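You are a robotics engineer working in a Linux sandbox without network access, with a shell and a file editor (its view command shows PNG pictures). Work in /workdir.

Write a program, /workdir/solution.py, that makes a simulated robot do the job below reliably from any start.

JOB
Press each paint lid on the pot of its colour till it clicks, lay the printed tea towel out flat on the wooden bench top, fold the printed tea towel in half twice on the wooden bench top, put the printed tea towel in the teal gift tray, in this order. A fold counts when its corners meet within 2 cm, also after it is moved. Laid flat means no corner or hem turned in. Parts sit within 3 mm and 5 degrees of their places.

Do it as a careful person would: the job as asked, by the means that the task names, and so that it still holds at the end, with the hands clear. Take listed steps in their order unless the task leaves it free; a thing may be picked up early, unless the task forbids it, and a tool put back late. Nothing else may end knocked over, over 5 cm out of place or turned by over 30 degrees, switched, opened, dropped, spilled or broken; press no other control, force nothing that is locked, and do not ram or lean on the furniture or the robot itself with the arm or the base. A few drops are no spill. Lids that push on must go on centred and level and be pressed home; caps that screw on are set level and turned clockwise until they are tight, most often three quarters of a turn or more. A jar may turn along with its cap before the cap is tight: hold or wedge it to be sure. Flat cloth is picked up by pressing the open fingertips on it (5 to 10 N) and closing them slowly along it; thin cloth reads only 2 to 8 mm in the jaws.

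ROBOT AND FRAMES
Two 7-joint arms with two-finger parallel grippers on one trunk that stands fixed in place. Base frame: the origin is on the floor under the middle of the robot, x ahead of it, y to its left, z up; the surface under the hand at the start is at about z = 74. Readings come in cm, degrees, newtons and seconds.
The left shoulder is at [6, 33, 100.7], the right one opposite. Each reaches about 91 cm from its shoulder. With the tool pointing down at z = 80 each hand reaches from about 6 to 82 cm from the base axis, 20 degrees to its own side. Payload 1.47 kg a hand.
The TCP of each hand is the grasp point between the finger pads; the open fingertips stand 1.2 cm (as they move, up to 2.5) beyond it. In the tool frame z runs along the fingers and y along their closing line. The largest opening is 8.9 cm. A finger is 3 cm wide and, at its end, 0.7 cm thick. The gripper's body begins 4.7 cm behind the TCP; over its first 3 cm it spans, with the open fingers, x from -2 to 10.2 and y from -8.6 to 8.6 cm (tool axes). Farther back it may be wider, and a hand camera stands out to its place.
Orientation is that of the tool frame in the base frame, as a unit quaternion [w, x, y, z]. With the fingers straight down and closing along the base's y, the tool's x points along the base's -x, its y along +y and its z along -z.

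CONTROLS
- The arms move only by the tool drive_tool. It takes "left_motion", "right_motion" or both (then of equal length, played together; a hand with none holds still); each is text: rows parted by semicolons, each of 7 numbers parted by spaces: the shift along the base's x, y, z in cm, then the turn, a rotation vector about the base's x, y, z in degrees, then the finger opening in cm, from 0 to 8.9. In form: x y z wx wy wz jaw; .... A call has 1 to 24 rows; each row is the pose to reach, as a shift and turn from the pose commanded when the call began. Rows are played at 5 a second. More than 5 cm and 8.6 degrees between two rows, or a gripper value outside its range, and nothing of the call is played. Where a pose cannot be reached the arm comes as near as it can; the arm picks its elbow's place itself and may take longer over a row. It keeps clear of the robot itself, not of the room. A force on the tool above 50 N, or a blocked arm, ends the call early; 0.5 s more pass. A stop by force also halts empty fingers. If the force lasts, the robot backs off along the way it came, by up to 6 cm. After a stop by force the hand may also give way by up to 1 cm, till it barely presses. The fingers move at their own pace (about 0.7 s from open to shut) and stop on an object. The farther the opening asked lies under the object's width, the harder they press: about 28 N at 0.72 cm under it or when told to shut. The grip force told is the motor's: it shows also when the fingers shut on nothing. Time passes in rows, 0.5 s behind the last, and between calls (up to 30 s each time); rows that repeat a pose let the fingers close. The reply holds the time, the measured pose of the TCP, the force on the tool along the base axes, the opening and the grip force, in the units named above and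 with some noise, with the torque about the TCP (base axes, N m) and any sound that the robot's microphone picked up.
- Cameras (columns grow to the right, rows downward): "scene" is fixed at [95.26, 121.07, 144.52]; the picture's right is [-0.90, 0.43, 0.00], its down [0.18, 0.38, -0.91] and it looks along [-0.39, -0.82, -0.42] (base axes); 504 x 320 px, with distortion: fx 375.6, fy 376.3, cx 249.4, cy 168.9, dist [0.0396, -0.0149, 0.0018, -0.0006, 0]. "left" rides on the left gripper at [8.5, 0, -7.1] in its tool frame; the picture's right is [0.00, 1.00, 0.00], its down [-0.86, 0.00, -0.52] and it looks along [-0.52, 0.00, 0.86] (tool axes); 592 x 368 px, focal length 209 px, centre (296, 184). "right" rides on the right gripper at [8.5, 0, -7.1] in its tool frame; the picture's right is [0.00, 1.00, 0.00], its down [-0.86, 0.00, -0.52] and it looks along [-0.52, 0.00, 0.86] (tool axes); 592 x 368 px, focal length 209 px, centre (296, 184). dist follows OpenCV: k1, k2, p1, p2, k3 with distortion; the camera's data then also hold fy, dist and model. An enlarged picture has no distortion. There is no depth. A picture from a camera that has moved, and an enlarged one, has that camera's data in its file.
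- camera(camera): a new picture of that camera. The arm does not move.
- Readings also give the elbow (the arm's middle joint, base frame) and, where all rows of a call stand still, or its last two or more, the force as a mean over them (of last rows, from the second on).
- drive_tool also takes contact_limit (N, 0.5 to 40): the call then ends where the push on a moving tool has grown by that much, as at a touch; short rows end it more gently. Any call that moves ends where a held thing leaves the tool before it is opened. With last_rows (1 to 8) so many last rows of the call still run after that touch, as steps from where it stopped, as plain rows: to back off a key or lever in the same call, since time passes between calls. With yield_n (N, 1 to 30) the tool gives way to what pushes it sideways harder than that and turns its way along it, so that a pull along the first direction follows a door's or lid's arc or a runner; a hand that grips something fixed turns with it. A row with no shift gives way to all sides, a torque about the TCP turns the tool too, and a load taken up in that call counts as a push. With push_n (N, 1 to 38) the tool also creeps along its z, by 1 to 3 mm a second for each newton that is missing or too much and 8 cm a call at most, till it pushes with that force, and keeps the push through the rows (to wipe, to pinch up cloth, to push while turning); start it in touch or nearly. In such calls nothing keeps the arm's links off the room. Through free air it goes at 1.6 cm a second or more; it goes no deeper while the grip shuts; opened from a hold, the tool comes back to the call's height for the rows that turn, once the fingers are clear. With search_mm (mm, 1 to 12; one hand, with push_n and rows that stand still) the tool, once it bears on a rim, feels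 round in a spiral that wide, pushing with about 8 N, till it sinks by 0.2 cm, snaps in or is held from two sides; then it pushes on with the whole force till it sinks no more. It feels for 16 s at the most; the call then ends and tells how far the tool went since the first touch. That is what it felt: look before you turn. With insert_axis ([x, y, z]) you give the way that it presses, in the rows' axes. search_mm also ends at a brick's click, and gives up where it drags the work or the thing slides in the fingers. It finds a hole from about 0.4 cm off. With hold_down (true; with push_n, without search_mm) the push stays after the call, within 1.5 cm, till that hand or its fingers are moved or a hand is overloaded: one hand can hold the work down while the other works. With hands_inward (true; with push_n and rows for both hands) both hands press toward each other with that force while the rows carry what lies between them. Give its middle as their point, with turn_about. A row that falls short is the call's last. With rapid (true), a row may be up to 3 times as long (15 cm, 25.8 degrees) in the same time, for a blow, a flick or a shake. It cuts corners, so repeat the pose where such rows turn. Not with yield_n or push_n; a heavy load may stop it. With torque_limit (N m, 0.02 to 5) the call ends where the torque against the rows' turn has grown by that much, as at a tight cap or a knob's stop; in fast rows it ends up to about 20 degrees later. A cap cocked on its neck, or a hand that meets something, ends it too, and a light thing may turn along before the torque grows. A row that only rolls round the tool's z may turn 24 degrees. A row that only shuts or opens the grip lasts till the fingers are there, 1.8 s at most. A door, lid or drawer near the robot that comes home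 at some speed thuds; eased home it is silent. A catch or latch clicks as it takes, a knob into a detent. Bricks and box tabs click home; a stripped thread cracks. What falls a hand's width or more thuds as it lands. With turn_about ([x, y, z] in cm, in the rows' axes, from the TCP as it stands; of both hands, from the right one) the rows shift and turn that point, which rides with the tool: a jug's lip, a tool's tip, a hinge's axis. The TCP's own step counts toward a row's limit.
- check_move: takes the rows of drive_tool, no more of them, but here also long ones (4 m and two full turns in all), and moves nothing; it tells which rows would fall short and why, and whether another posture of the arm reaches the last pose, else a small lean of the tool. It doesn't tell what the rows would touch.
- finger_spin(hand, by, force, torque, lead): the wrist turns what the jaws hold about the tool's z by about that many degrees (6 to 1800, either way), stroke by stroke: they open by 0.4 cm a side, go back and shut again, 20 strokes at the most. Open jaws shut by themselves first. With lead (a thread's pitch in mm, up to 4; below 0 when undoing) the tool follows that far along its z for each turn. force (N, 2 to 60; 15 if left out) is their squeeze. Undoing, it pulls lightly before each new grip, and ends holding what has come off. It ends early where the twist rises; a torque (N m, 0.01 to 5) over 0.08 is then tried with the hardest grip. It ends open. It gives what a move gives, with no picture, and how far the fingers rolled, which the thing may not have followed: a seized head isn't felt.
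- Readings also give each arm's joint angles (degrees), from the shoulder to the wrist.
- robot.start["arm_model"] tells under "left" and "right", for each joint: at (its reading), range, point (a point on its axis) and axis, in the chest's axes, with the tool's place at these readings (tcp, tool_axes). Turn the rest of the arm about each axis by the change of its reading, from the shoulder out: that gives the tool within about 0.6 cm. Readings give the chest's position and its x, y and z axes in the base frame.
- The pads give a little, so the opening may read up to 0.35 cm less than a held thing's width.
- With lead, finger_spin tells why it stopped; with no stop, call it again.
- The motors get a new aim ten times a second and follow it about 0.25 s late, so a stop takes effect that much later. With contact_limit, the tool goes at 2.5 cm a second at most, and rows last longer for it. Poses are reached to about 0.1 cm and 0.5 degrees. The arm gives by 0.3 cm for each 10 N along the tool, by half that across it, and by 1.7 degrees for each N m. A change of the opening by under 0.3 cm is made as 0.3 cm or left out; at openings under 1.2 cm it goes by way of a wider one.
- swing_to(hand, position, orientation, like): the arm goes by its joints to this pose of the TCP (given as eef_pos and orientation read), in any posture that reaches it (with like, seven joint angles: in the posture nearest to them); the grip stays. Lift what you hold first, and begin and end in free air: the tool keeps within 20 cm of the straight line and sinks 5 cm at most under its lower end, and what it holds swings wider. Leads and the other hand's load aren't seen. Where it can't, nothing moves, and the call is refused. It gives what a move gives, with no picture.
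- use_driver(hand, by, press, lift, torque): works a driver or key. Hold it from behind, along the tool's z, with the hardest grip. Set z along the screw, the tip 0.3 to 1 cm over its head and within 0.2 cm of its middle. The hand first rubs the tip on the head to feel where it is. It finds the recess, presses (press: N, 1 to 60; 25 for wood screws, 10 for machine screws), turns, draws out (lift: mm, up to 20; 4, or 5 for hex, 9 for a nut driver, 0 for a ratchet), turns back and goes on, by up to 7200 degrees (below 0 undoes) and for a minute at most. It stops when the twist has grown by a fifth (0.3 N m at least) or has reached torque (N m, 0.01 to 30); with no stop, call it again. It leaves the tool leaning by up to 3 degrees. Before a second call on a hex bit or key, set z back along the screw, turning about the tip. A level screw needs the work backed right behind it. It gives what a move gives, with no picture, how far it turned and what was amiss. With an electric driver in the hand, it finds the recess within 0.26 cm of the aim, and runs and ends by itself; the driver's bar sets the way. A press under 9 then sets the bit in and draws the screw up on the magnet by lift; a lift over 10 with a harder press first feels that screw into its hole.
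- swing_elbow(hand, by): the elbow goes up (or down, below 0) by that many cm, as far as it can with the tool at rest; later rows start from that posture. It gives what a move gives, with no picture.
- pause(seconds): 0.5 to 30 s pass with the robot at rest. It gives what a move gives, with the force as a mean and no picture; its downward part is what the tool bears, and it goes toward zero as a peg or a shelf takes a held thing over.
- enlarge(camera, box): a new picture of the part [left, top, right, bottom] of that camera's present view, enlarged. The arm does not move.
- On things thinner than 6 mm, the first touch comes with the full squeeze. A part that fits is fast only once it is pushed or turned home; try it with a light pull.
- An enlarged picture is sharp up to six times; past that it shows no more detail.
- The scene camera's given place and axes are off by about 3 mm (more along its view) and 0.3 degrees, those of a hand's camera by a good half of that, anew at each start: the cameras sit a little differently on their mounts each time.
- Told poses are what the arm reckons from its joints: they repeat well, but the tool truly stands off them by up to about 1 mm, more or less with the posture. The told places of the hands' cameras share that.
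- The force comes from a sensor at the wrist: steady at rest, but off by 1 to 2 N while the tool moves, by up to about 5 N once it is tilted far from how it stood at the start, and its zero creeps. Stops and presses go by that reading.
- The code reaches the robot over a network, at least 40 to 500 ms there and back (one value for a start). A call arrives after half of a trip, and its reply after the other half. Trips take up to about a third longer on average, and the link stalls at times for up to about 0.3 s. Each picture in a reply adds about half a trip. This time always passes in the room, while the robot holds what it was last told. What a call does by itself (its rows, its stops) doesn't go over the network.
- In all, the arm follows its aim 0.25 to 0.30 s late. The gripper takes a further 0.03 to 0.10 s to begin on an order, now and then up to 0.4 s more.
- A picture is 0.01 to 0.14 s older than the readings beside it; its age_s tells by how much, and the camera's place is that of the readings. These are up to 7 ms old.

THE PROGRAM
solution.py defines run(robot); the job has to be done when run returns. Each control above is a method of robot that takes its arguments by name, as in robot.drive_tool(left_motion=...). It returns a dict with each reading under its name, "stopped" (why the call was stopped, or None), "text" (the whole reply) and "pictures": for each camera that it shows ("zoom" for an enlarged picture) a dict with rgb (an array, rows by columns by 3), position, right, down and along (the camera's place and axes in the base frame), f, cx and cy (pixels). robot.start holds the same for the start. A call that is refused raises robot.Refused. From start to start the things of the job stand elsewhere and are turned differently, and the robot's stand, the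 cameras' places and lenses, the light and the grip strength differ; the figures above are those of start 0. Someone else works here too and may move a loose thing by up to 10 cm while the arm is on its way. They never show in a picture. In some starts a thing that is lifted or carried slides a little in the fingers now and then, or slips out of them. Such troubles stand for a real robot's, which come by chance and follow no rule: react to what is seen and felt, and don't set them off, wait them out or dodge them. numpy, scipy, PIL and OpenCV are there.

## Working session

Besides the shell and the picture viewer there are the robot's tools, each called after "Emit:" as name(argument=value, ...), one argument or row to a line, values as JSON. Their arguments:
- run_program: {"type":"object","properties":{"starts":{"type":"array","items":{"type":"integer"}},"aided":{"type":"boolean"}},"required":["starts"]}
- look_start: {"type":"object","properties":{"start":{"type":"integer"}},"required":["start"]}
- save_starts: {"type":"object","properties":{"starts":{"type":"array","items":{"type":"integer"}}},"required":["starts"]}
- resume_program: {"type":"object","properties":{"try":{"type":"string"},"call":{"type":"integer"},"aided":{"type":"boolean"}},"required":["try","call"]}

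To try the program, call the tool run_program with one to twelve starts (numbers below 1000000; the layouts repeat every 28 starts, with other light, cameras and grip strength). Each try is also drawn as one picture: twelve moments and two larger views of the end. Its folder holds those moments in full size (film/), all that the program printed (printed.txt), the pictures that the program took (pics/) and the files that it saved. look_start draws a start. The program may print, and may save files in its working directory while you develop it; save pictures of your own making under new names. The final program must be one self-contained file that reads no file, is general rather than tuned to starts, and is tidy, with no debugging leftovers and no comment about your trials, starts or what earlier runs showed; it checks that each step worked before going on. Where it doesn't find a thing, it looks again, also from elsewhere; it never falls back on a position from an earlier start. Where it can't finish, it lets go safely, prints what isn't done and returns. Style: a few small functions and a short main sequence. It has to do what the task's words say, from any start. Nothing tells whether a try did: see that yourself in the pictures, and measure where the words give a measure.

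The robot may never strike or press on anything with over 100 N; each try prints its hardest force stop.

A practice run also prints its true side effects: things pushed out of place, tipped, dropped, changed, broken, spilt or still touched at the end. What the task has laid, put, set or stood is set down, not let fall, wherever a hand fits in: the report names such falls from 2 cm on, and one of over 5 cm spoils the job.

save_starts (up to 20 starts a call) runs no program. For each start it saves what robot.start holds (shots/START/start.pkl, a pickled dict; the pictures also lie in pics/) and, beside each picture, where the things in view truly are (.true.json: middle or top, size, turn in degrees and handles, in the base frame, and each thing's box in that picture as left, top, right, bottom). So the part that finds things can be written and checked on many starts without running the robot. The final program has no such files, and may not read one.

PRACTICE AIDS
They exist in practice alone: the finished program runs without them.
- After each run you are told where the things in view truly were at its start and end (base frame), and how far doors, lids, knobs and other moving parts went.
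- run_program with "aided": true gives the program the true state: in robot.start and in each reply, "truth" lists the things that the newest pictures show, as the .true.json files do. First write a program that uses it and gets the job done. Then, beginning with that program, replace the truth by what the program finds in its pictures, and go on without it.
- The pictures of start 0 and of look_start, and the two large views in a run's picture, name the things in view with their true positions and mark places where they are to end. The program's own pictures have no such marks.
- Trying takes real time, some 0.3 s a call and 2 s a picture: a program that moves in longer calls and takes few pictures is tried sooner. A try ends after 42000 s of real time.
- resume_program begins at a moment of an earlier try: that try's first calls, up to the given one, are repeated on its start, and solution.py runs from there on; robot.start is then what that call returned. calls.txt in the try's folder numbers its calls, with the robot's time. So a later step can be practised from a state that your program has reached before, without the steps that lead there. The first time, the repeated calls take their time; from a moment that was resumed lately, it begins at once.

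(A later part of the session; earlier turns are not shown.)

```bash
cd /workdir; mkdir -p tools tmp; cat > tools/summ.py <<'E'
import json,pickle,sys,numpy as np
for s in map(int,sys.argv[1:]):
    st=pickle.load(open(f'shots/{s}/start.pkl','rb'))
    t=json.load(open(f'shots/{s}/pics/000_scene.true.json'))['things']
    print('==',s,'L',st['left_eef_pos'],'R',st['right_eef_pos'],'chest',st['chest position'],'cam',st['pictures']['scene']['position'],st['pictures']['scene']['f'], st['pictures']['left']['f'],st['pictures']['left']['rgb'].shape)
    print('   lids',[(x['name'].split()[0],*x['centre'],x['tilt']) for x in t if 'paint lid' in x['name']], [x['size'] for x in t if 'paint lid' in x['name']][:1])
    for x in t:
        if 'paint lid' in x['name']: continue
        x=dict(x); x.pop('box',0); n=x.pop('name'); x.pop('corners',0); x.pop('tilt',0)
        print('  ',n,*x.values())
E
python3 tools/summ.py $(seq 0 27)
```

```text
== 0 L [45.3, 9.41, 100.26] R [49.73, -29.2, 101.7] chest [0.0, -0.01, 100.73] cam [ 95.26 121.07 144.52] 375.6 209.1 (368, 592, 3)
   lids [('red', 47.2, -58.1, 74.6, 0), ('yellow', 45.0, -41.0, 75.5, 0), ('green', 44.1, -49.3, 75.5, 0), ('blue', 44.6, -25.8, 74.6, 0), ('orange', 33.1, -56.0, 74.6, 0), ('black', 31.2, -45.9, 75.3, 22)] [[4.1, 4.1, 1.2]]
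   printed tea towel [69.3, 38.0, 76.0] 80.3 [[74.9, 43.7, 74.1], [67.6, 44.2, 74.1], [71.0, 39.6, 74.8], [73.3, 43.3, 75.2]] 0.21
   wooden bench top [67.3, -7.8, 74.0] [118.0, 80.0] 90.0
   towel tray [40.1, 30.5, 74.4] [29.2, 21.7] -89.0
   paint set [60.3, -43.8, 76.1] [16.4, 11.0, 4.2] -90.0 [74.0, 78.2]
   lid board [41.3, -44.8, 74.4] [12.6, 19.0, 0.9] -90.0 [74.0, 74.9]
   teal gift tray [40.1, 30.5, 75.7] [30.0, 22.5, 3.5] -89.0 [74.0, 77.5]
== 1 L [44.96, 10.94, 103.82] R [40.57, -22.14, 108.62] chest [-0.02, -0.0, 100.72] cam [ 73.29 -99.45 232.16] 319.8 209.1 (368, 592, 3)
   lids [('red', 42.4, -52.3, 75.5, 0), ('yellow', 56.9, -65.4, 74.6, 0), ('green', 33.5, -46.1, 74.6, 0), ('blue', 44.1, -61.1, 74.6, 0), ('orange', 50.0, -47.0, 75.5, 0), ('black', 43.1, -36.4, 74.6, 0)] [[4.1, 4.1, 1.2]]
   printed tea towel [77.2, 37.0, 76.0] 80.3 [[81.7, 43.6, 74.1], [74.3, 42.7, 74.1], [78.6, 38.8, 74.8], [80.2, 42.9, 75.3]] 0.21
   wooden bench top [72.3, -12.8, 74.0] [118.0, 80.0] 90.0
   towel tray [44.8, 27.6, 74.4] [29.2, 21.7] -88.0
   teal gift tray [44.8, 27.6, 75.7] [30.0, 22.5, 3.5] -88.0 [74.0, 77.5]
   lid board [46.3, -49.8, 74.4] [12.6, 19.0, 0.9] -90.0 [74.0, 74.9]
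== 2 L [38.68, 6.03, 105.19] R [39.66, -32.92, 105.48] chest [-0.02, -0.01, 100.69] cam [  64.89 -108.92  231.21] 326.9 209.1 (368, 592, 3)
   lids [('red', 26.0, -60.3, 75.2, 20), ('yellow', 38.0, -43.4, 74.6, 0), ('green', 26.8, -41.7, 74.6, 0), ('blue', 32.7, -57.0, 75.5, 0), ('orange', 43.4, -58.9, 75.5, 0), ('black', 30.3, -72.3, 74.6, 0)] [[4.1, 4.1, 1.2]]
   printed tea towel [63.6, 24.0, 76.0] 80.3 [[70.3, 28.4, 74.1], [63.1, 30.4, 74.1], [65.6, 25.1, 74.8], [68.6, 28.4, 75.2]] 0.21
   wooden bench top [62.3, -22.8, 74.0] [118.0, 80.0] 90.0
   towel tray [36.3, 16.3, 74.4] [29.2, 21.7] -92.0
   teal gift tray [36.3, 16.3, 75.7] [30.0, 22.5, 3.5] -92.0 [74.0, 77.5]
   lid board [36.3, -59.8, 74.4] [12.6, 19.0, 0.9] -90.0 [74.0, 74.9]
   paint set [55.3, -58.8, 76.1] [16.4, 11.0, 4.2] -90.0 [74.0, 78.2]
== 3 L [38.81, 5.18, 104.91] R [37.88, -26.49, 106.02] chest [-0.01, -0.0, 100.7] cam [ 84.34  75.99 208.4 ] 297.7 209.1 (368, 592, 3)
   lids [('red', 35.5, -66.3, 74.6, 0), ('yellow', 24.8, -36.6, 74.6, 0), ('green', 47.4, -32.0, 74.6, 0), ('blue', 31.6, -43.9, 75.5, 0), ('orange', 40.0, -59.2, 74.6, 0), ('black', 35.2, -26.8, 74.6, 0)] [[4.1, 4.1, 1.2]]
   printed tea towel [63.3, 34.2, 76.0] 80.3 [[67.7, 40.9, 74.1], [60.4, 40.0, 74.1], [64.7, 36.1, 74.8], [66.2, 40.3, 75.3]] 0.21
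   wooden bench top [62.3, -12.8, 74.0] [118.0, 80.0] 90.0
   towel tray [35.8, 26.5, 74.4] [29.2, 21.7] -94.0
   teal gift tray [35.8, 26.5, 75.7] [30.0, 22.5, 3.5] -94.0 [74.0, 77.5]
   lid board [36.3, -49.8, 74.4] [12.6, 19.0, 0.9] -90.0 [74.0, 74.9]
   paint set [55.3, -48.8, 76.1] [16.4, 11.0, 4.2] -90.0 [74.0, 78.2]
== 4 L [38.12, 8.89, 107.71] R [27.35, -66.92, 102.75] chest [-0.01, -0.0, 100.69] cam [ 80.9  126.22 220.55] 433.9 209.1 (368, 592, 3)
   lids [('red', 57.3, -68.1, 74.6, 0), ('yellow', 45.7, -68.9, 74.6, 0), ('green', 34.9, -58.0, 75.5, 0), ('blue', 51.5, -39.7, 74.6, 0), ('orange', 50.6, -51.9, 75.5, 0), ('black', 41.9, -59.1, 75.5, 0)] [[4.1, 4.1, 1.2]]
   printed tea towel [67.7, 31.5, 76.0] 80.4 [[72.5, 37.9, 74.1], [65.1, 37.4, 74.1], [69.1, 33.1, 74.7], [71.0, 37.3, 75.3]] 0.21
   wooden bench top [67.3, -17.8, 74.0] [118.0, 80.0] 90.0
   towel tray [40.8, 24.3, 74.4] [29.2, 21.7] -94.0
   lid board [41.3, -54.8, 74.4] [12.6, 19.0, 0.9] -90.0 [74.0, 74.9]
   teal gift tray [40.8, 24.3, 75.7] [30.0, 22.5, 3.5] -94.0 [74.0, 77.5]
   paint set [60.3, -53.8, 76.1] [16.4, 11.0, 4.2] -90.0 [74.0, 78.2]
== 5 L [42.8, 17.63, 103.3] R [45.49, -22.66, 99.64] chest [0.0, 0.02, 100.71] cam [ 73.79 115.27 186.85] 360.0 209.1 (368, 592, 3)
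   lids [('red', 31.1, -52.5, 74.6, 0), ('yellow', 40.1, -42.3, 75.5, 0), ('green', 43.4, -54.8, 74.6, 0), ('orange', 27.8, -18.4, 74.6, 0), ('black', 40.5, -16.3, 74.6, 0)] [[4.1, 4.1, 1.2]]
   printed tea towel [64.8, 44.6, 76.0] 80.4 [[69.6, 51.0, 74.1], [62.2, 50.5, 74.1], [66.2, 46.4, 74.8], [68.0, 50.5, 75.3]] 0.21
   wooden bench top [62.3, -2.8, 74.0] [118.0, 80.0] 90.0
   towel tray [34.7, 37.5, 74.4] [29.2, 21.7] -88.0
   paint set [55.3, -38.8, 76.1] [16.4, 11.0, 4.2] -90.0 [74.0, 78.2]
   lid board [36.3, -40.6, 74.4] [12.6, 19.0, 0.9] -90.0 [74.0, 74.9]
   teal gift tray [34.7, 37.5, 75.7] [30.0, 22.5, 3.5] -88.0 [74.0, 77.5]
== 6 L [43.33, 16.2, 103.1] R [42.58, -17.88, 103.73] chest [-0.01, -0.01, 100.71] cam [  45.21 -127.47  219.  ] 288.4 209.1 (368, 592, 3)
   lids [('red', 61.5, -53.4, 74.6, 0), ('yellow', 40.4, -39.6, 75.5, 0), ('green', 38.9, -57.2, 74.6, 0), ('blue', 36.2, -49.6, 74.6, 0), ('orange', 48.3, -34.8, 75.5, 0), ('black', 48.6, -16.5, 74.6, 0)] [[4.1, 4.1, 1.2]]
   printed tea towel [73.3, 43.2, 76.0] 80.3 [[77.4, 50.0, 74.1], [70.1, 48.8, 74.1], [74.6, 45.1, 74.8], [75.9, 49.2, 75.2]] 0.21
   wooden bench top [72.3, -2.8, 74.0] [118.0, 80.0] 90.0
   towel tray [45.7, 36.4, 74.4] [29.2, 21.7] -88.0
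   teal gift tray [45.7, 36.4, 75.7] [30.0, 22.5, 3.5] -88.0 [74.0, 77.5]
   lid board [47.5, -38.4, 74.4] [12.6, 19.0, 0.9] -87.0 [74.0, 74.9]
   paint set [65.3, -38.8, 76.1] [16.4, 11.0, 4.2] -90.0 [74.0, 78.2]
== 7 L [46.13, -3.8, 101.28] R [35.41, -47.96, 109.72] chest [0.02, -0.02, 100.69] cam [  81.81 -153.98  185.25] 276.8 209.1 (368, 592, 3)
   lids [('red', 56.6, -78.6, 74.6, 0), ('yellow', 36.3, -53.1, 74.6, 0), ('green', 43.4, -80.9, 74.6, 0), ('blue', 45.4, -61.9, 75.5, 0), ('orange', 35.4, -60.8, 75.5, 0), ('black', 30.8, -71.1, 75.1, 15)] [[4.1, 4.1, 1.2]]
   printed tea towel [69.6, 17.8, 76.0] 80.3 [[73.3, 24.8, 74.1], [66.1, 23.2, 74.1], [70.7, 19.8, 74.8], [71.8, 24.1, 75.3]] 0.21
   wooden bench top [67.3, -27.8, 74.0] [118.0, 80.0] 90.0
   towel tray [42.1, 11.2, 74.4] [29.2, 21.7] -91.0
   teal gift tray [42.1, 11.2, 75.7] [30.0, 22.5, 3.5] -91.0 [74.0, 77.5]
   lid board [41.3, -64.8, 74.4] [12.6, 19.0, 0.9] -90.0 [74.0, 74.9]
== 8 L [43.87, 14.88, 100.76] R [41.05, -21.3, 102.06] chest [0.0, -0.0, 100.7] cam [ 92.68  78.2  202.86] 307.4 209.1 (368, 592, 3)
   lids [('red', 34.4, -65.9, 74.6, 0), ('yellow', 49.1, -52.2, 75.5, 0), ('green', 35.0, -38.7, 74.6, 0), ('blue', 44.4, -65.7, 74.6, 0), ('orange', 48.7, -31.4, 74.6, 0), ('black', 32.2, -47.8, 75.5, 0)] [[4.1, 4.1, 1.2]]
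   printed tea towel [69.1, 32.6, 76.0] 80.3 [[74.7, 38.3, 74.1], [67.3, 38.8, 74.1], [70.8, 34.2, 74.8], [73.1, 38.0, 75.3]] 0.21
   wooden bench top [67.3, -12.8, 74.0] [118.0, 80.0] 90.0
   towel tray [41.8, 26.5, 74.4] [29.2, 21.7] -92.0
   teal gift tray [41.8, 26.5, 75.7] [30.0, 22.5, 3.5] -92.0 [74.0, 77.5]
   lid board [41.3, -49.8, 74.4] [12.6, 19.0, 0.9] -90.0 [74.0, 74.9]
   paint set [60.3, -48.8, 76.1] [16.4, 11.0, 4.2] -90.0 [74.0, 78.2]
== 9 L [46.15, -3.66, 100.66] R [10.35, -72.82, 103.23] chest [0.0, -0.01, 100.69] cam [  54.93 -129.88  222.76] 263.1 209.1 (368, 592, 3)
   lids [('red', 44.3, -63.0, 75.5, 0), ('yellow', 48.0, -39.2, 74.6, 0), ('green', 23.8, -69.1, 74.6, 0), ('blue', 40.3, -48.4, 74.6, 0), ('orange', 41.6, -76.2, 74.6, 0), ('black', 32.9, -72.7, 74.6, 0)] [[4.1, 4.1, 1.2]]
   printed tea towel [63.1, 25.1, 76.0] 80.3 [[66.6, 32.2, 74.1], [59.4, 30.4, 74.1], [64.2, 27.1, 74.8], [65.2, 31.4, 75.3]] 0.21
   wooden bench top [62.3, -22.8, 74.0] [118.0, 80.0] 90.0
   towel tray [35.2, 19.1, 74.4] [29.2, 21.7] -90.0
   teal gift tray [35.2, 19.1, 75.7] [30.0, 22.5, 3.5] -90.0 [74.0, 77.5]
   lid board [36.3, -59.8, 74.4] [12.6, 19.0, 0.9] -90.0 [74.0, 74.9]
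== 10 L [42.86, 17.42, 107.63] R [40.23, -22.9, 105.14] chest [0.01, 0.01, 100.7] cam [  35.39 -111.8   232.2 ] 297.5 209.1 (368, 592, 3)
   lids [('red', 33.1, -56.5, 74.6, 0), ('yellow', 28.5, -26.5, 74.6, 0), ('green', 42.2, -57.1, 74.6, 0), ('blue', 52.4, -21.1, 74.6, 0), ('orange', 24.5, -44.9, 74.6, 0), ('black', 24.7, -34.8, 74.6, 0)] [[4.1, 4.1, 1.2]]
   printed tea towel [62.6, 42.3, 76.0] 80.3 [[65.2, 49.9, 74.1], [58.3, 47.1, 74.1], [63.5, 44.4, 74.8], [63.9, 48.8, 75.1]] 0.21
   wooden bench top [62.3, -2.8, 74.0] [118.0, 80.0] 90.0
   towel tray [34.5, 38.9, 74.4] [29.2, 21.7] -90.0
   lid board [37.5, -41.4, 74.4] [12.6, 19.0, 0.9] -90.0 [74.0, 74.9]
   paint set [55.3, -38.8, 76.1] [16.4, 11.0, 4.2] -90.0 [74.0, 78.2]
   teal gift tray [34.5, 38.9, 75.7] [30.0, 22.5, 3.5] -90.0 [74.0, 77.5]
== 11 L [46.23, 2.56, 104.45] R [23.69, -68.94, 108.23] chest [0.01, 0.0, 100.7] cam [  95.76 -178.28  201.01] 370.2 209.1 (368, 592, 3)
   lids [('red', 45.0, -50.0, 75.3, 22), ('yellow', 32.1, -60.9, 75.2, 17), ('green', 45.7, -72.8, 74.6, 0), ('blue', 38.8, -50.3, 75.2, 17), ('orange', 37.3, -75.3, 74.6, 0), ('black', 37.6, -41.4, 74.6, 0)] [[4.1, 4.1, 1.2]]
   printed tea towel [66.5, 24.3, 76.0] 80.3 [[72.1, 29.9, 74.1], [64.7, 30.5, 74.1], [68.1, 25.8, 74.8], [70.5, 29.6, 75.3]] 0.21
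   wooden bench top [67.3, -22.8, 74.0] [118.0, 80.0] 90.0
   towel tray [41.7, 15.7, 74.4] [29.2, 21.7] -90.0
   teal gift tray [41.7, 15.7, 75.7] [30.0, 22.5, 3.5] -90.0 [74.0, 77.5]
   lid board [42.4, -57.4, 74.4] [12.6, 19.0, 0.9] -81.0 [74.0, 74.9]
== 12 L [41.2, 21.11, 109.72] R [44.25, -13.61, 100.78] chest [-0.0, 0.02, 100.7] cam [ 57.52 -93.61 233.05] 314.8 209.1 (368, 592, 3)
   lids [('red', 27.5, -51.0, 74.6, 0), ('yellow', 41.5, -16.6, 74.6, 0), ('green', 35.0, -50.6, 74.6, 0), ('blue', 58.0, -55.3, 74.6, 0), ('orange', 36.7, -25.1, 74.6, 0), ('black', 23.6, -43.7, 74.6, 0)] [[4.1, 4.1, 1.2]]
   printed tea towel [62.9, 39.2, 76.0] 80.4 [[65.7, 46.7, 74.1], [58.7, 44.1, 74.1], [63.8, 41.3, 74.8], [64.3, 45.7, 75.2]] 0.21
   wooden bench top [62.3, -2.8, 74.0] [118.0, 80.0] 90.0
   towel tray [36.1, 35.8, 74.4] [29.2, 21.7] -88.0
   paint set [55.3, -38.8, 76.1] [16.4, 11.0, 4.2] -90.0 [74.0, 78.2]
   lid board [36.3, -39.8, 74.4] [12.6, 19.0, 0.9] -90.0 [74.0, 74.9]
   teal gift tray [36.1, 35.8, 75.7] [30.0, 22.5, 3.5] -88.0 [74.0, 77.5]
== 13 L [43.76, 14.93, 106.09] R [36.64, -13.77, 108.56] chest [-0.0, 0.0, 100.71] cam [ 78.78 131.32 153.63] 371.7 209.1 (368, 592, 3)
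   lids [('red', 44.7, -54.9, 74.6, 0), ('yellow', 22.2, -28.9, 74.6, 0), ('green', 29.9, -46.0, 75.5, 0), ('blue', 31.4, -27.4, 74.6, 0), ('orange', 29.5, -53.0, 74.6, 0), ('black', 32.6, -37.2, 75.5, 0)] [[4.1, 4.1, 1.2]]
   printed tea towel [63.6, 40.9, 76.0] 80.3 [[66.8, 48.2, 74.1], [59.8, 46.0, 74.1], [64.6, 42.9, 74.8], [65.5, 47.3, 75.3]] 0.21
   wooden bench top [62.3, -2.8, 74.0] [118.0, 80.0] 90.0
   towel tray [36.1, 39.4, 74.4] [29.2, 21.7] -94.0
   teal gift tray [36.1, 39.4, 75.7] [30.0, 22.5, 3.5] -94.0 [74.0, 77.5]
   lid board [36.3, -39.8, 74.4] [12.6, 19.0, 0.9] -90.0 [74.0, 74.9]
== 14 L [38.42, 7.91, 106.65] R [38.49, -25.75, 108.1] chest [0.01, -0.0, 100.71] cam [ 97.34  93.87 186.79] 338.3 209.1 (368, 592, 3)
   lids [('red', 55.4, -65.6, 74.6, 0), ('yellow', 35.7, -57.3, 75.1, 14), ('green', 57.7, -32.3, 74.6, 0), ('blue', 41.2, -65.5, 74.6, 0), ('orange', 49.9, -51.9, 75.5, 0), ('black', 43.3, -54.2, 75.5, 0)] [[4.1, 4.1, 1.2]]
   printed tea towel [74.0, 37.8, 76.0] 80.3 [[79.3, 43.8, 74.1], [71.9, 43.9, 74.1], [75.6, 39.5, 74.8], [77.7, 43.4, 75.2]] 0.21
   wooden bench top [72.3, -12.8, 74.0] [118.0, 80.0] 90.0
   towel tray [45.8, 28.3, 74.4] [29.2, 21.7] -90.0
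   teal gift tray [45.8, 28.3, 75.7] [30.0, 22.5, 3.5] -90.0 [74.0, 77.5]
   lid board [46.3, -49.8, 74.4] [12.6, 19.0, 0.9] -90.0 [74.0, 74.9]
== 15 L [39.37, 24.3, 105.78] R [45.24, -9.77, 103.42] chest [-0.0, 0.0, 100.7] cam [  64.44 -118.31  208.16] 282.3 209.1 (368, 592, 3)
   lids [('red', 41.8, -10.6, 74.6, 0), ('yellow', 41.8, -30.1, 75.5, 0), ('green', 31.5, -47.5, 74.6, 0), ('blue', 47.7, -38.9, 75.5, 0), ('orange', 42.6, -49.3, 74.6, 0), ('black', 29.0, -29.9, 74.6, 0)] [[4.1, 4.1, 1.2]]
   printed tea towel [70.9, 49.1, 76.0] 80.3 [[76.7, 54.5, 74.1], [69.4, 55.4, 74.1], [72.6, 50.6, 74.8], [75.1, 54.3, 75.3]] 0.21
   wooden bench top [67.3, 2.2, 74.0] [118.0, 80.0] 90.0
   towel tray [41.3, 42.2, 74.4] [29.2, 21.7] -91.0
   teal gift tray [41.3, 42.2, 75.7] [30.0, 22.5, 3.5] -91.0 [74.0, 77.5]
   lid board [40.6, -34.2, 74.4] [12.6, 19.0, 0.9] -94.0 [74.0, 74.9]
   paint set [60.3, -33.8, 76.1] [16.4, 11.0, 4.2] -90.0 [74.0, 78.2]
== 16 L [38.95, 4.14, 105.99] R [11.36, -72.68, 100.74] chest [-0.01, -0.0, 100.69] cam [  68.39 -160.27  183.84] 266.4 209.1 (368, 592, 3)
   lids [('red', 52.1, -76.2, 74.6, 0), ('yellow', 28.2, -48.8, 74.6, 0), ('green', 40.3, -75.3, 74.6, 0), ('blue', 46.7, -35.4, 74.6, 0), ('orange', 49.6, -69.5, 74.6, 0), ('black', 30.3, -62.5, 75.1, 15)] [[4.1, 4.1, 1.2]]
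   printed tea towel [69.5, 24.6, 76.0] 80.3 [[74.9, 30.4, 74.1], [67.6, 30.7, 74.1], [71.1, 26.2, 74.8], [73.4, 30.0, 75.3]] 0.21
   wooden bench top [67.3, -22.8, 74.0] [118.0, 80.0] 90.0
   towel tray [40.2, 18.8, 74.4] [29.2, 21.7] -86.0
   teal gift tray [40.2, 18.8, 75.7] [30.0, 22.5, 3.5] -86.0 [74.0, 77.5]
   lid board [41.3, -59.8, 74.4] [12.6, 19.0, 0.9] -90.0 [74.0, 74.9]
== 17 L [45.54, 8.03, 99.14] R [38.96, -30.21, 109.73] chest [-0.01, -0.0, 100.69] cam [101.54 107.72 161.38] 373.1 209.1 (368, 592, 3)
   lids [('red', 46.5, -63.8, 74.6, 0), ('yellow', 54.8, -34.4, 74.6, 0), ('green', 41.7, -49.5, 75.5, 0), ('blue', 39.5, -66.6, 74.6, 0), ('orange', 54.1, -48.9, 75.5, 0), ('black', 50.1, -57.7, 75.1, 15)] [[4.1, 4.1, 1.2]]
   printed tea towel [73.4, 36.8, 76.0] 80.4 [[78.1, 43.3, 74.1], [70.7, 42.7, 74.1], [74.8, 38.6, 74.8], [76.6, 42.7, 75.3]] 0.21
   wooden bench top [72.3, -12.8, 74.0] [118.0, 80.0] 90.0
   towel tray [45.5, 26.9, 74.4] [29.2, 21.7] -93.0
   teal gift tray [45.5, 26.9, 75.7] [30.0, 22.5, 3.5] -93.0 [74.0, 77.5]
   lid board [46.3, -49.8, 74.4] [12.6, 19.0, 0.9] -90.0 [74.0, 74.9]
== 18 L [46.32, -0.42, 107.85] R [24.18, -68.66, 106.66] chest [0.01, -0.02, 100.69] cam [  82.66 -160.37  181.57] 276.4 209.1 (368, 592, 3)
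   lids [('red', 53.4, -44.2, 74.6, 0), ('yellow', 51.8, -64.5, 75.5, 0), ('green', 36.7, -58.8, 75.1, 16), ('blue', 39.2, -77.7, 74.6, 0), ('orange', 45.3, -69.0, 75.5, 0), ('black', 53.3, -81.5, 74.6, 0)] [[4.1, 4.1, 1.2]]
   printed tea towel [72.6, 19.2, 76.0] 80.3 [[79.5, 23.2, 74.1], [72.5, 25.7, 74.1], [74.6, 20.3, 74.8], [77.9, 23.3, 75.2]] 0.21
   wooden bench top [72.3, -27.8, 74.0] [118.0, 80.0] 90.0
   towel tray [46.3, 12.8, 74.4] [29.2, 21.7] -94.0
   teal gift tray [46.3, 12.8, 75.7] [30.0, 22.5, 3.5] -94.0 [74.0, 77.5]
   lid board [46.3, -64.8, 74.4] [12.6, 19.0, 0.9] -90.0 [74.0, 74.9]
== 19 L [38.99, 3.61, 108.79] R [25.36, -68.02, 100.01] chest [0.0, 0.0, 100.71] cam [ 67.96  99.07 200.6 ] 357.9 209.1 (368, 592, 3)
   lids [('red', 46.3, -76.1, 74.6, 0), ('yellow', 54.7, -57.6, 75.5, 0), ('green', 50.7, -40.5, 74.6, 0), ('blue', 32.6, -57.3, 74.6, 0), ('orange', 54.8, -74.5, 74.6, 0), ('black', 43.4, -41.0, 74.6, 0)] [[4.1, 4.1, 1.2]]
   printed tea towel [73.8, 23.8, 76.0] 80.3 [[77.4, 30.9, 74.1], [70.2, 29.2, 74.1], [75.0, 25.8, 74.8], [76.0, 30.1, 75.2]] 0.21
   wooden bench top [72.3, -22.8, 74.0] [118.0, 80.0] 90.0
   towel tray [45.0, 17.9, 74.4] [29.2, 21.7] -92.0
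   lid board [48.3, -60.8, 74.4] [12.6, 19.0, 0.9] -90.0 [74.0, 74.9]
   teal gift tray [45.0, 17.9, 75.7] [30.0, 22.5, 3.5] -92.0 [74.0, 77.5]
== 20 L [38.65, 6.4, 107.98] R [20.75, -70.22, 99.23] chest [-0.0, -0.01, 100.71] cam [ 80.63  83.99 205.87] 309.3 209.1 (368, 592, 3)
   lids [('red', 38.6, -46.7, 75.5, 0), ('yellow', 27.2, -64.2, 74.6, 0), ('green', 45.4, -44.8, 75.3, 23), ('blue', 43.3, -54.0, 75.5, 0), ('orange', 26.3, -47.2, 75.3, 23), ('black', 23.5, -57.1, 74.6, 0)] [[4.1, 4.1, 1.2]]
   printed tea towel [62.5, 30.0, 76.0] 80.3 [[67.8, 36.0, 74.1], [60.4, 36.1, 74.1], [64.1, 31.7, 74.8], [66.2, 35.6, 75.3]] 0.21
   wooden bench top [62.3, -12.8, 74.0] [118.0, 80.0] 90.0
   towel tray [34.6, 30.4, 74.4] [29.2, 21.7] -91.0
   lid board [36.3, -49.8, 74.4] [12.6, 19.0, 0.9] -90.0 [74.0, 74.9]
   teal gift tray [34.6, 30.4, 75.7] [30.0, 22.5, 3.5] -91.0 [74.0, 77.5]
== 21 L [48.53, 8.6, 100.61] R [44.98, -30.86, 99.95] chest [0.01, 0.0, 100.7] cam [  48.54 -125.66  229.05] 286.3 209.1 (368, 592, 3)
   lids [('red', 29.0, -52.3, 74.6, 0), ('yellow', 35.7, -68.3, 74.6, 0), ('green', 48.0, -50.0, 75.5, 0), ('blue', 36.1, -36.1, 74.6, 0), ('orange', 49.3, -58.2, 75.5, 0), ('black', 60.9, -71.4, 74.6, 0)] [[4.1, 4.1, 1.2]]
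   printed tea towel [70.1, 29.2, 76.0] 80.4 [[76.7, 33.6, 74.1], [69.6, 35.6, 74.1], [72.1, 30.4, 74.8], [75.1, 33.7, 75.3]] 0.21
   wooden bench top [67.3, -17.8, 74.0] [118.0, 80.0] 90.0
   towel tray [40.4, 21.4, 74.4] [29.2, 21.7] -85.0
   teal gift tray [40.4, 21.4, 75.7] [30.0, 22.5, 3.5] -85.0 [74.0, 77.5]
   lid board [43.0, -54.7, 74.4] [12.6, 19.0, 0.9] -92.0 [74.0, 74.9]
   paint set [60.3, -53.8, 76.1] [16.4, 11.0, 4.2] -90.0 [74.0, 78.2]
== 22 L [44.39, 12.96, 102.77] R [40.14, -23.13, 104.69] chest [0.01, 0.0, 100.69] cam [ 12.96 141.5  179.96] 363.8 209.1 (368, 592, 3)
   lids [('red', 32.7, -32.3, 74.6, 0), ('yellow', 44.1, -52.4, 75.4, 24), ('green', 33.9, -39.4, 74.6, 0), ('blue', 42.0, -67.6, 74.6, 0), ('orange', 49.4, -62.5, 74.6, 0), ('black', 31.0, -55.7, 75.5, 0)] [[4.1, 4.1, 1.2]]
   printed tea towel [62.6, 34.8, 76.0] 80.3 [[69.4, 38.9, 74.1], [62.5, 41.3, 74.1], [64.6, 35.9, 74.8], [67.9, 38.9, 75.3]] 0.21
   wooden bench top [62.3, -12.8, 74.0] [118.0, 80.0] 90.0
   towel tray [35.1, 28.1, 74.4] [29.2, 21.7] -94.0
   teal gift tray [35.1, 28.1, 75.7] [30.0, 22.5, 3.5] -94.0 [74.0, 77.5]
   lid board [34.1, -50.7, 74.4] [12.6, 19.0, 0.9] -85.0 [74.0, 74.9]
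   paint set [55.3, -48.8, 76.1] [16.4, 11.0, 4.2] -90.0 [74.0, 78.2]
== 23 L [46.3, 26.54, 99.27] R [41.99, -19.5, 101.64] chest [0.0, 0.01, 100.71] cam [ 97.63 103.73 185.57] 351.4 209.1 (368, 592, 3)
   lids [('red', 34.1, -30.6, 74.6, 0), ('yellow', 61.5, -52.7, 74.6, 0), ('green', 35.0, -50.6, 74.6, 0), ('blue', 46.6, -18.7, 74.6, 0), ('orange', 56.1, -43.9, 75.4, 26), ('black', 43.1, -27.7, 74.6, 0)] [[4.1, 4.1, 1.2]]
   printed tea towel [73.0, 44.3, 76.0] 80.3 [[79.6, 48.8, 74.1], [72.4, 50.7, 74.1], [74.9, 45.4, 74.8], [77.9, 48.8, 75.3]] 0.21
   wooden bench top [72.3, -2.8, 74.0] [118.0, 80.0] 90.0
   towel tray [46.0, 36.8, 74.4] [29.2, 21.7] -87.0
   teal gift tray [46.0, 36.8, 75.7] [30.0, 22.5, 3.5] -87.0 [74.0, 77.5]
   lid board [46.3, -39.8, 74.4] [12.6, 19.0, 0.9] -90.0 [74.0, 74.9]
   paint set [65.3, -38.8, 76.1] [16.4, 11.0, 4.2] -90.0 [74.0, 78.2]
== 24 L [43.92, 14.64, 100.96] R [40.16, -28.29, 108.68] chest [-0.0, 0.02, 100.72] cam [ 76.18  94.25 200.47] 335.9 209.1 (368, 592, 3)
   lids [('red', 43.4, -45.1, 75.5, 0), ('yellow', 27.1, -66.1, 74.6, 0), ('green', 30.4, -48.8, 75.5, 0), ('blue', 49.6, -63.5, 74.6, 0), ('orange', 27.2, -42.2, 75.1, 15), ('black', 36.3, -62.8, 74.6, 0)] [[4.1, 4.1, 1.2]]
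   printed tea towel [63.2, 34.3, 76.0] 80.3 [[67.9, 40.7, 74.1], [60.5, 40.2, 74.1], [64.6, 36.1, 74.8], [66.4, 40.2, 75.3]] 0.21
   wooden bench top [62.3, -12.8, 74.0] [118.0, 80.0] 90.0
   towel tray [35.1, 28.4, 74.4] [29.2, 21.7] -92.0
   teal gift tray [35.1, 28.4, 75.7] [30.0, 22.5, 3.5] -92.0 [74.0, 77.5]
   lid board [37.6, -48.7, 74.4] [12.6, 19.0, 0.9] -86.0 [74.0, 74.9]
   paint set [55.3, -48.8, 76.1] [16.4, 11.0, 4.2] -90.0 [74.0, 78.2]
== 25 L [43.83, 14.88, 106.59] R [42.82, -17.59, 102.26] chest [0.01, 0.0, 100.7] cam [ 101.42 -154.48  206.69] 375.0 209.1 (368, 592, 3)
   lids [('red', 54.8, -43.3, 75.5, 0), ('yellow', 40.5, -25.8, 74.6, 0), ('green', 47.1, -43.0, 75.5, 0), ('blue', 49.2, -54.5, 74.6, 0), ('orange', 41.4, -56.8, 74.6, 0), ('black', 40.8, -46.7, 75.3, 22)] [[4.1, 4.1, 1.2]]
   printed tea towel [76.2, 46.7, 76.0] 80.3 [[81.1, 53.1, 74.1], [73.6, 52.7, 74.1], [77.7, 48.5, 74.8], [79.5, 52.5, 75.3]] 0.21
   wooden bench top [72.3, -2.8, 74.0] [118.0, 80.0] 90.0
   towel tray [44.9, 37.5, 74.4] [29.2, 21.7] -88.0
   lid board [46.3, -39.8, 74.4] [12.6, 19.0, 0.9] -90.0 [74.0, 74.9]
   teal gift tray [44.9, 37.5, 75.7] [30.0, 22.5, 3.5] -88.0 [74.0, 77.5]
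   paint set [65.3, -38.8, 76.1] [16.4, 11.0, 4.2] -90.0 [74.0, 78.2]
== 26 L [44.19, 13.46, 99.04] R [41.66, -20.07, 105.59] chest [-0.0, -0.02, 100.72] cam [ 88.51 123.44 128.26] 378.4 209.1 (368, 592, 3)
   lids [('red', 27.6, -51.4, 75.5, 0), ('yellow', 44.4, -44.8, 75.5, 0), ('green', 48.0, -25.5, 74.6, 0), ('blue', 31.6, -44.7, 75.5, 0), ('orange', 31.8, -31.0, 74.6, 0), ('black', 25.7, -67.2, 74.6, 0)] [[4.1, 4.1, 1.2]]
   printed tea towel [63.5, 31.4, 76.0] 80.3 [[69.2, 37.1, 74.1], [61.8, 37.6, 74.1], [65.2, 33.0, 74.8], [67.5, 36.7, 75.2]] 0.21
   wooden bench top [62.3, -12.8, 74.0] [118.0, 80.0] 90.0
   towel tray [36.2, 27.4, 74.4] [29.2, 21.7] -88.0
   teal gift tray [36.2, 27.4, 75.7] [30.0, 22.5, 3.5] -88.0 [74.0, 77.5]
   lid board [36.3, -49.8, 74.4] [12.6, 19.0, 0.9] -90.0 [74.0, 74.9]
   paint set [55.3, -48.8, 76.1] [16.4, 11.0, 4.2] -90.0 [74.0, 78.2]
== 27 L [38.03, 9.38, 109.19] R [48.29, -33.48, 100.57] chest [-0.0, 0.01, 100.7] cam [  50.   -132.53  221.42] 273.2 209.1 (368, 592, 3)
   lids [('red', 34.8, -36.2, 74.6, 0), ('yellow', 43.3, -57.4, 75.2, 16), ('green', 36.7, -56.8, 75.1, 15), ('blue', 52.8, -54.6, 75.5, 0), ('orange', 52.1, -45.6, 75.5, 0), ('black', 66.6, -63.4, 74.6, 0)] [[4.1, 4.1, 1.2]]
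   printed tea towel [75.0, 35.4, 76.0] 80.3 [[80.6, 41.1, 74.1], [73.2, 41.6, 74.1], [76.7, 36.9, 74.8], [79.0, 40.8, 75.2]] 0.21
   wooden bench top [72.3, -12.8, 74.0] [118.0, 80.0] 90.0
   towel tray [45.1, 26.6, 74.4] [29.2, 21.7] -93.0
   lid board [46.3, -49.8, 74.4] [12.6, 19.0, 0.9] -90.0 [74.0, 74.9]
   paint set [65.3, -48.8, 76.1] [16.4, 11.0, 4.2] -90.0 [74.0, 78.2]
   teal gift tray [45.1, 26.6, 75.7] [30.0, 22.5, 3.5] -93.0 [74.0, 77.5]
```

```bash
cd /workdir; cat > tools/mont.py <<'E'
import cv2,sys,numpy as np
def mont(ims,cols,out,labels=None,scale=1):
    ims=[cv2.imread(i) if isinstance(i,str) else i for i in ims]
    if scale!=1: ims=[cv2.resize(i,None,fx=scale,fy=scale,interpolation=cv2.INTER_AREA if scale<1 else cv2.INTER_CUBIC) for i in ims]
    h=max(i.shape[0] for i in ims); w=max(i.shape[1] for i in ims)
    rows=(len(ims)+cols-1)//cols
    M=np.zeros((rows*h,cols*w,3),np.uint8)
    for k,i in enumerate(ims):
        if i.ndim==2: i=cv2.cvtColor(i,cv2.COLOR_GRAY2BGR)
        r,c=divmod(k,cols); M[r*h:r*h+i.shape[0],c*w:c*w+i.shape[1]]=i
        if labels: cv2.putText(M,str(labels[k]),(c*w+4,r*h+16),0,0.5,(0,255,255),1)
    cv2.imwrite(out,M)
if __name__=='__main__':
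    out,cols,scale=sys.argv[1],int(sys.argv[2]),float(sys.argv[3])
    fs=sys.argv[4:]
    mont(fs,cols,out,[f[-34:] for f in fs],scale)
E
python3 tools/mont.py tmp/a.png 4 1 $(for i in $(seq 0 15); do echo shots/$i/pics/000_scene.png; done); python3 tools/mont.py tmp/b.png 4 1 $(for i in $(seq 16 27); do echo shots/$i/pics/000_scene.png; done)
```

```text
(no output)
```

View /workdir/tmp/a.png

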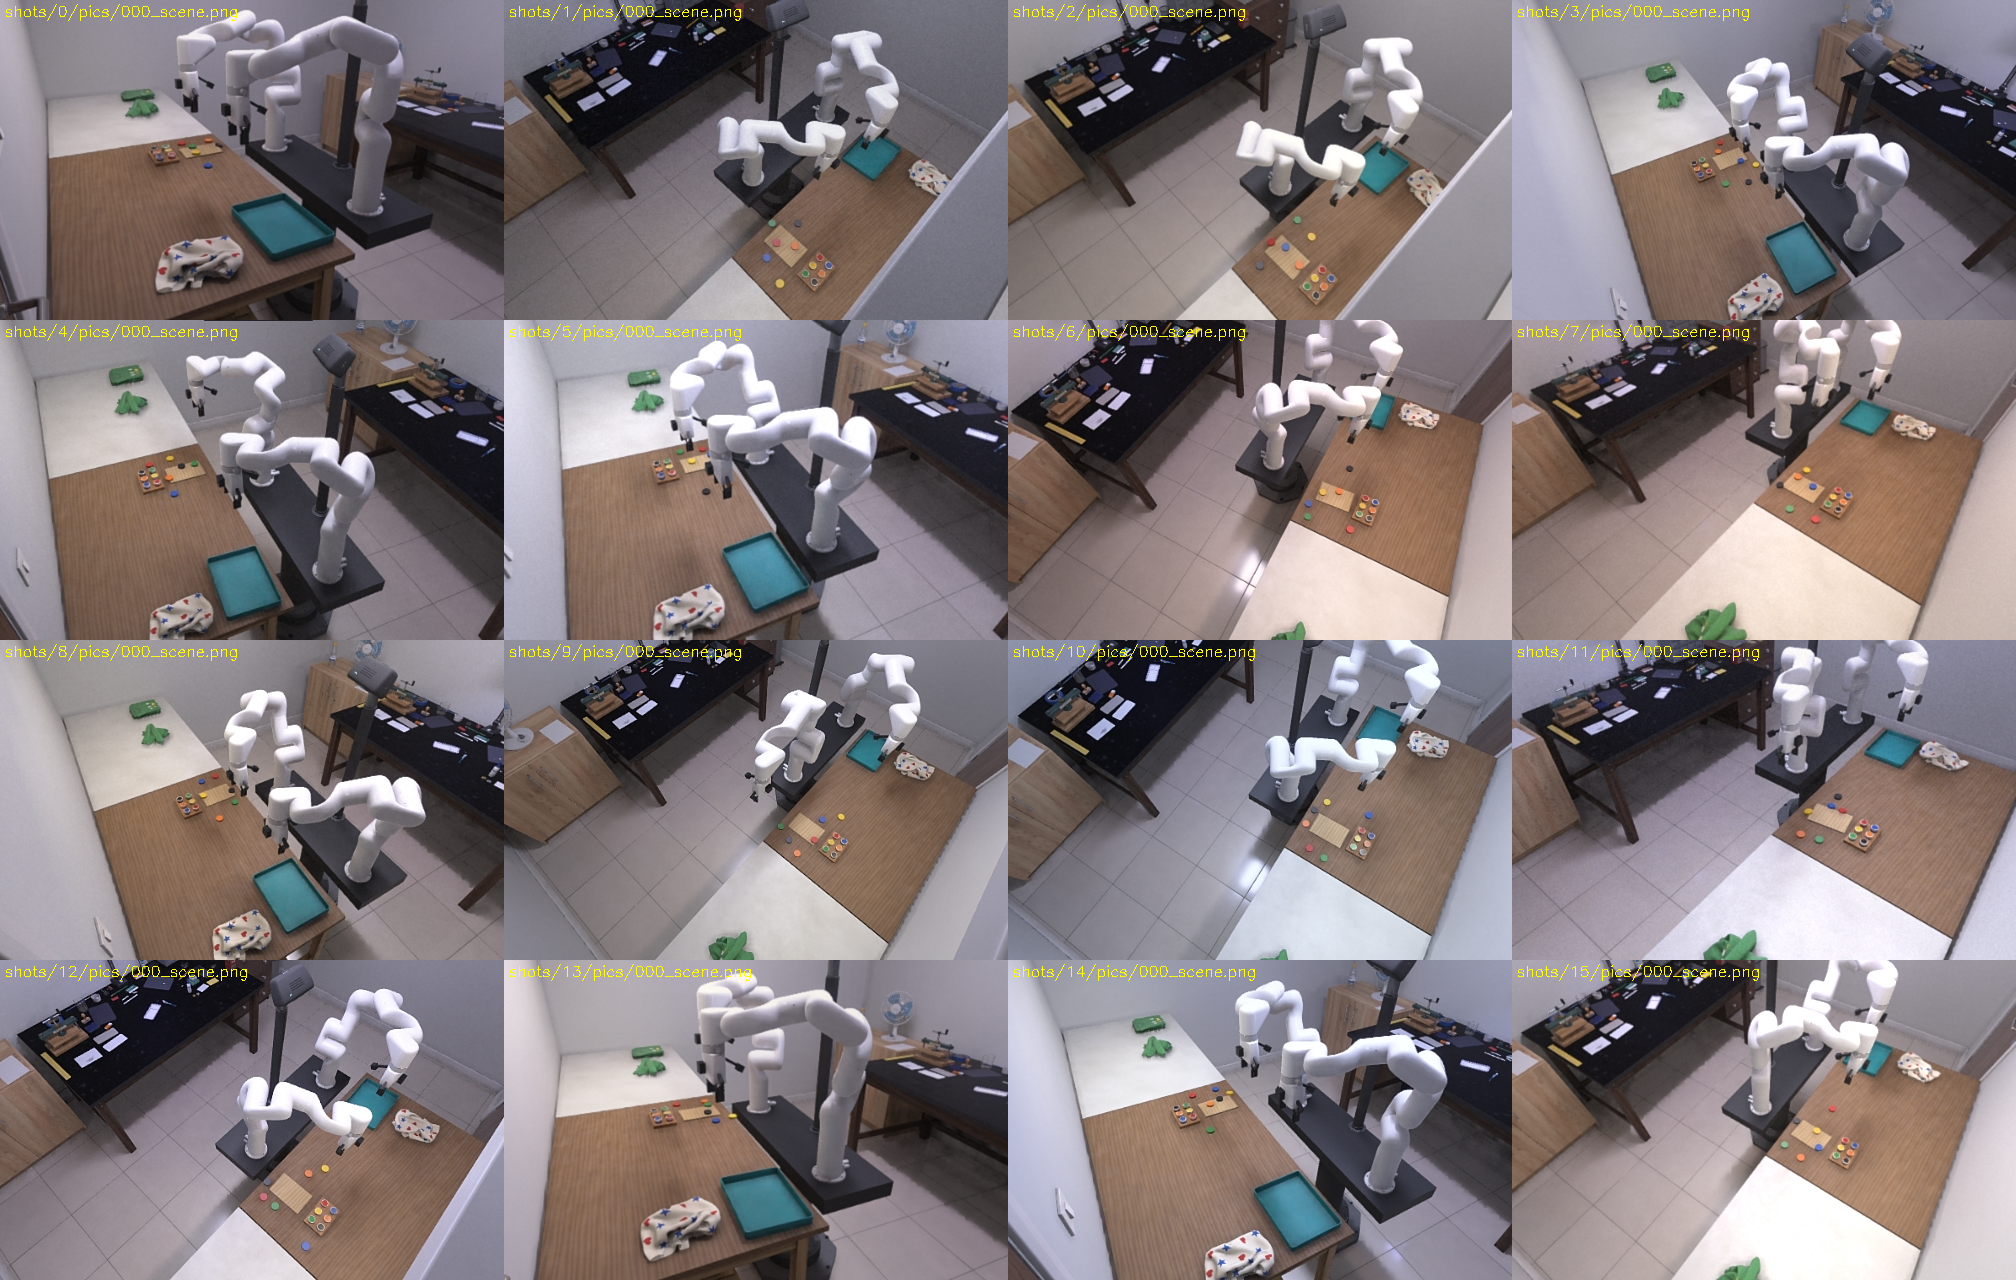

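View /workdir/tmp/b.png

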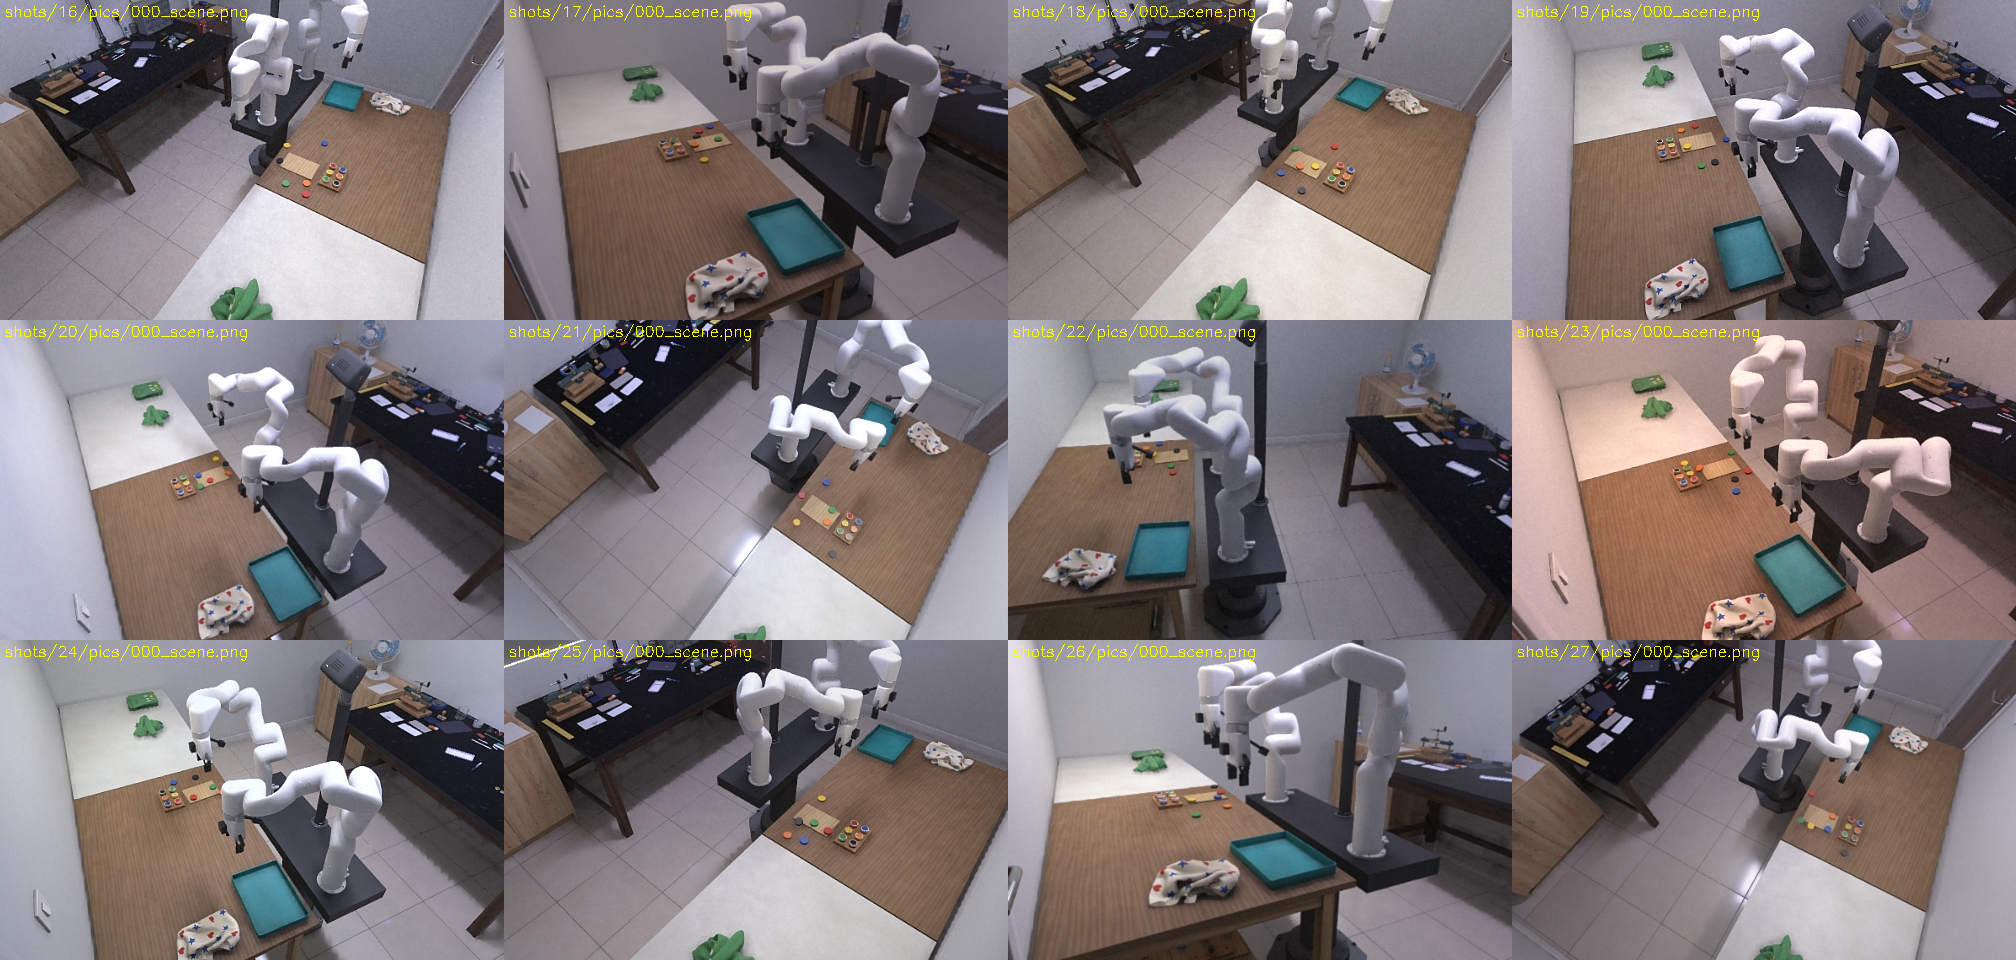

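```bash
cd /workdir; mkdir -p src; cat > src/base.py <<'E'
import time
import cv2
import numpy as np
from scipy.spatial.transform import Rotation as Rot

HANDS = ("left", "right")
OPEN = 8.9
DOWN = Rot.from_matrix(np.diag([-1.0, 1.0, -1.0]))


def vec(*a):
    return np.array(a, float)


def down(yaw=0.0, pitch=0.0):
    """Fingers down, turned by yaw about the vertical; pitch swings the fingertips away from the camera."""
    return Rot.from_euler("ZY", [yaw, -pitch], degrees=True) * DOWN


class Bot:
    def __init__(self, robot):
        self.robot = robot
        self.state = robot.start
        self.jaw = {h: min(OPEN, robot.start[h + "_width"]) if robot.start[h + "_finger_force"] < 3 else 0.0 for h in HANDS}

    def pos(self, h):
        return np.array(self.state[h + "_eef_pos"], float)

    def rot(self, h):
        w, x, y, z = self.state[h + "_orientation"]
        return Rot.from_quat([x, y, z, w])

    def force(self, h):
        return np.array(self.state[h + "_wrist_force"], float)

    def width(self, h):
        return self.state[h + "_width"]

    def play(self, rows, **opt):
        text = {h + "_motion": "; ".join(" ".join("%.3f" % v for v in r) for r in rs) for h, rs in rows.items()}
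        t = time.time()
        self.state = self.robot.drive_tool(**text, **opt)
        for h in rows:
            self.jaw[h] = rows[h][-1][6]
            print("  t=%.1f (%.1fs) %s n=%d pos %s F %s w %.2f stop %s" % (self.state["time_s"], time.time() - t, h, len(rows[h]), self.pos(h), self.force(h), self.width(h), self.state["stopped"]), opt or "")
        return self.state

    def move(self, goals, step=4.0, turn=8.0, hold=0, **opt):
        """goals: hand -> (position, rotation, jaw); None keeps."""
        plan = {}
        n = 1
        for h, (p, r, j) in goals.items():
            d = np.zeros(3) if p is None else np.asarray(p, float) - self.pos(h)
            w = np.zeros(3) if r is None else (r * self.rot(h).inv()).as_rotvec(degrees=True)
            plan[h] = (d, w, self.jaw[h] if j is None else j)
            n = max(n, int(np.ceil(np.linalg.norm(d) / step)), int(np.ceil(np.linalg.norm(w) / turn)))
        done = 0
        while done < n + hold:
            k = min(24, n + hold - done)
            rows = {h: [[*(d * (min(done + i, n) - min(done, n)) / n), *(w * (min(done + i, n) - min(done, n)) / n), j] for i in range(1, k + 1)] for h, (d, w, j) in plan.items()}
            self.play(rows, **opt)
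            done += k
            if self.state["stopped"]:
                break
        return self.state

    def go(self, h, p=None, r=None, jaw=None, **kw):
        return self.move({h: (p, r, jaw)}, **kw)

    def look(self, cam, box=None):
        t = time.time()
        if box is None:
            rep = self.robot.camera(camera=cam)
            pic = rep["pictures"][cam]
        else:
            rep = self.robot.enlarge(camera=cam, box=[int(round(b)) for b in box])
            pic = rep["pictures"]["zoom"]
        self.last = rep
        print("  look %s %s %.1fs" % (cam, box, time.time() - t), pic["rgb"].shape)
        return pic
E
cat > src/e1.py <<'E'
def run(robot):
    import os
    print(os.getcwd(), os.listdir('.'))
    b = Bot(robot)
    T = {t["name"]: t for t in robot.start["truth"]}
    ps = vec(*T["paint set"]["centre"]); tw = vec(*T["printed tea towel"]["centre"])
    s = b.move({"right": (ps + vec(-2, 0, 10), down(), None), "left": (tw + vec(-2, 0, 18), down(0, -15), None)})
    print(s["text"]); print(list(s.keys()), list(s["pictures"].keys()))
    b.look("right"); print(b.last["text"], list(b.last.keys()))
    p = b.look("right", [196, 60, 396, 220]); print({k: v for k, v in p.items() if k != "rgb"}); print(b.last["text"])
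    b.look("left")
    b.look("scene", [140, 135, 230, 175])
    b.look("scene", [150, 225, 250, 300])
    lid = vec(*T["black paint lid"]["centre"])
    b.move({"right": (lid + vec(3, 0, 10), down(), 0), "left": (tw + vec(0, 8, 14), down(-90, 0), None)})
    b.look("right"); b.look("left")
    t=time.time(); s=robot.pause(seconds=5); print(time.time()-t, s["text"])
E
cat src/base.py src/e1.py > solution.py
```

```text
(no output)
```

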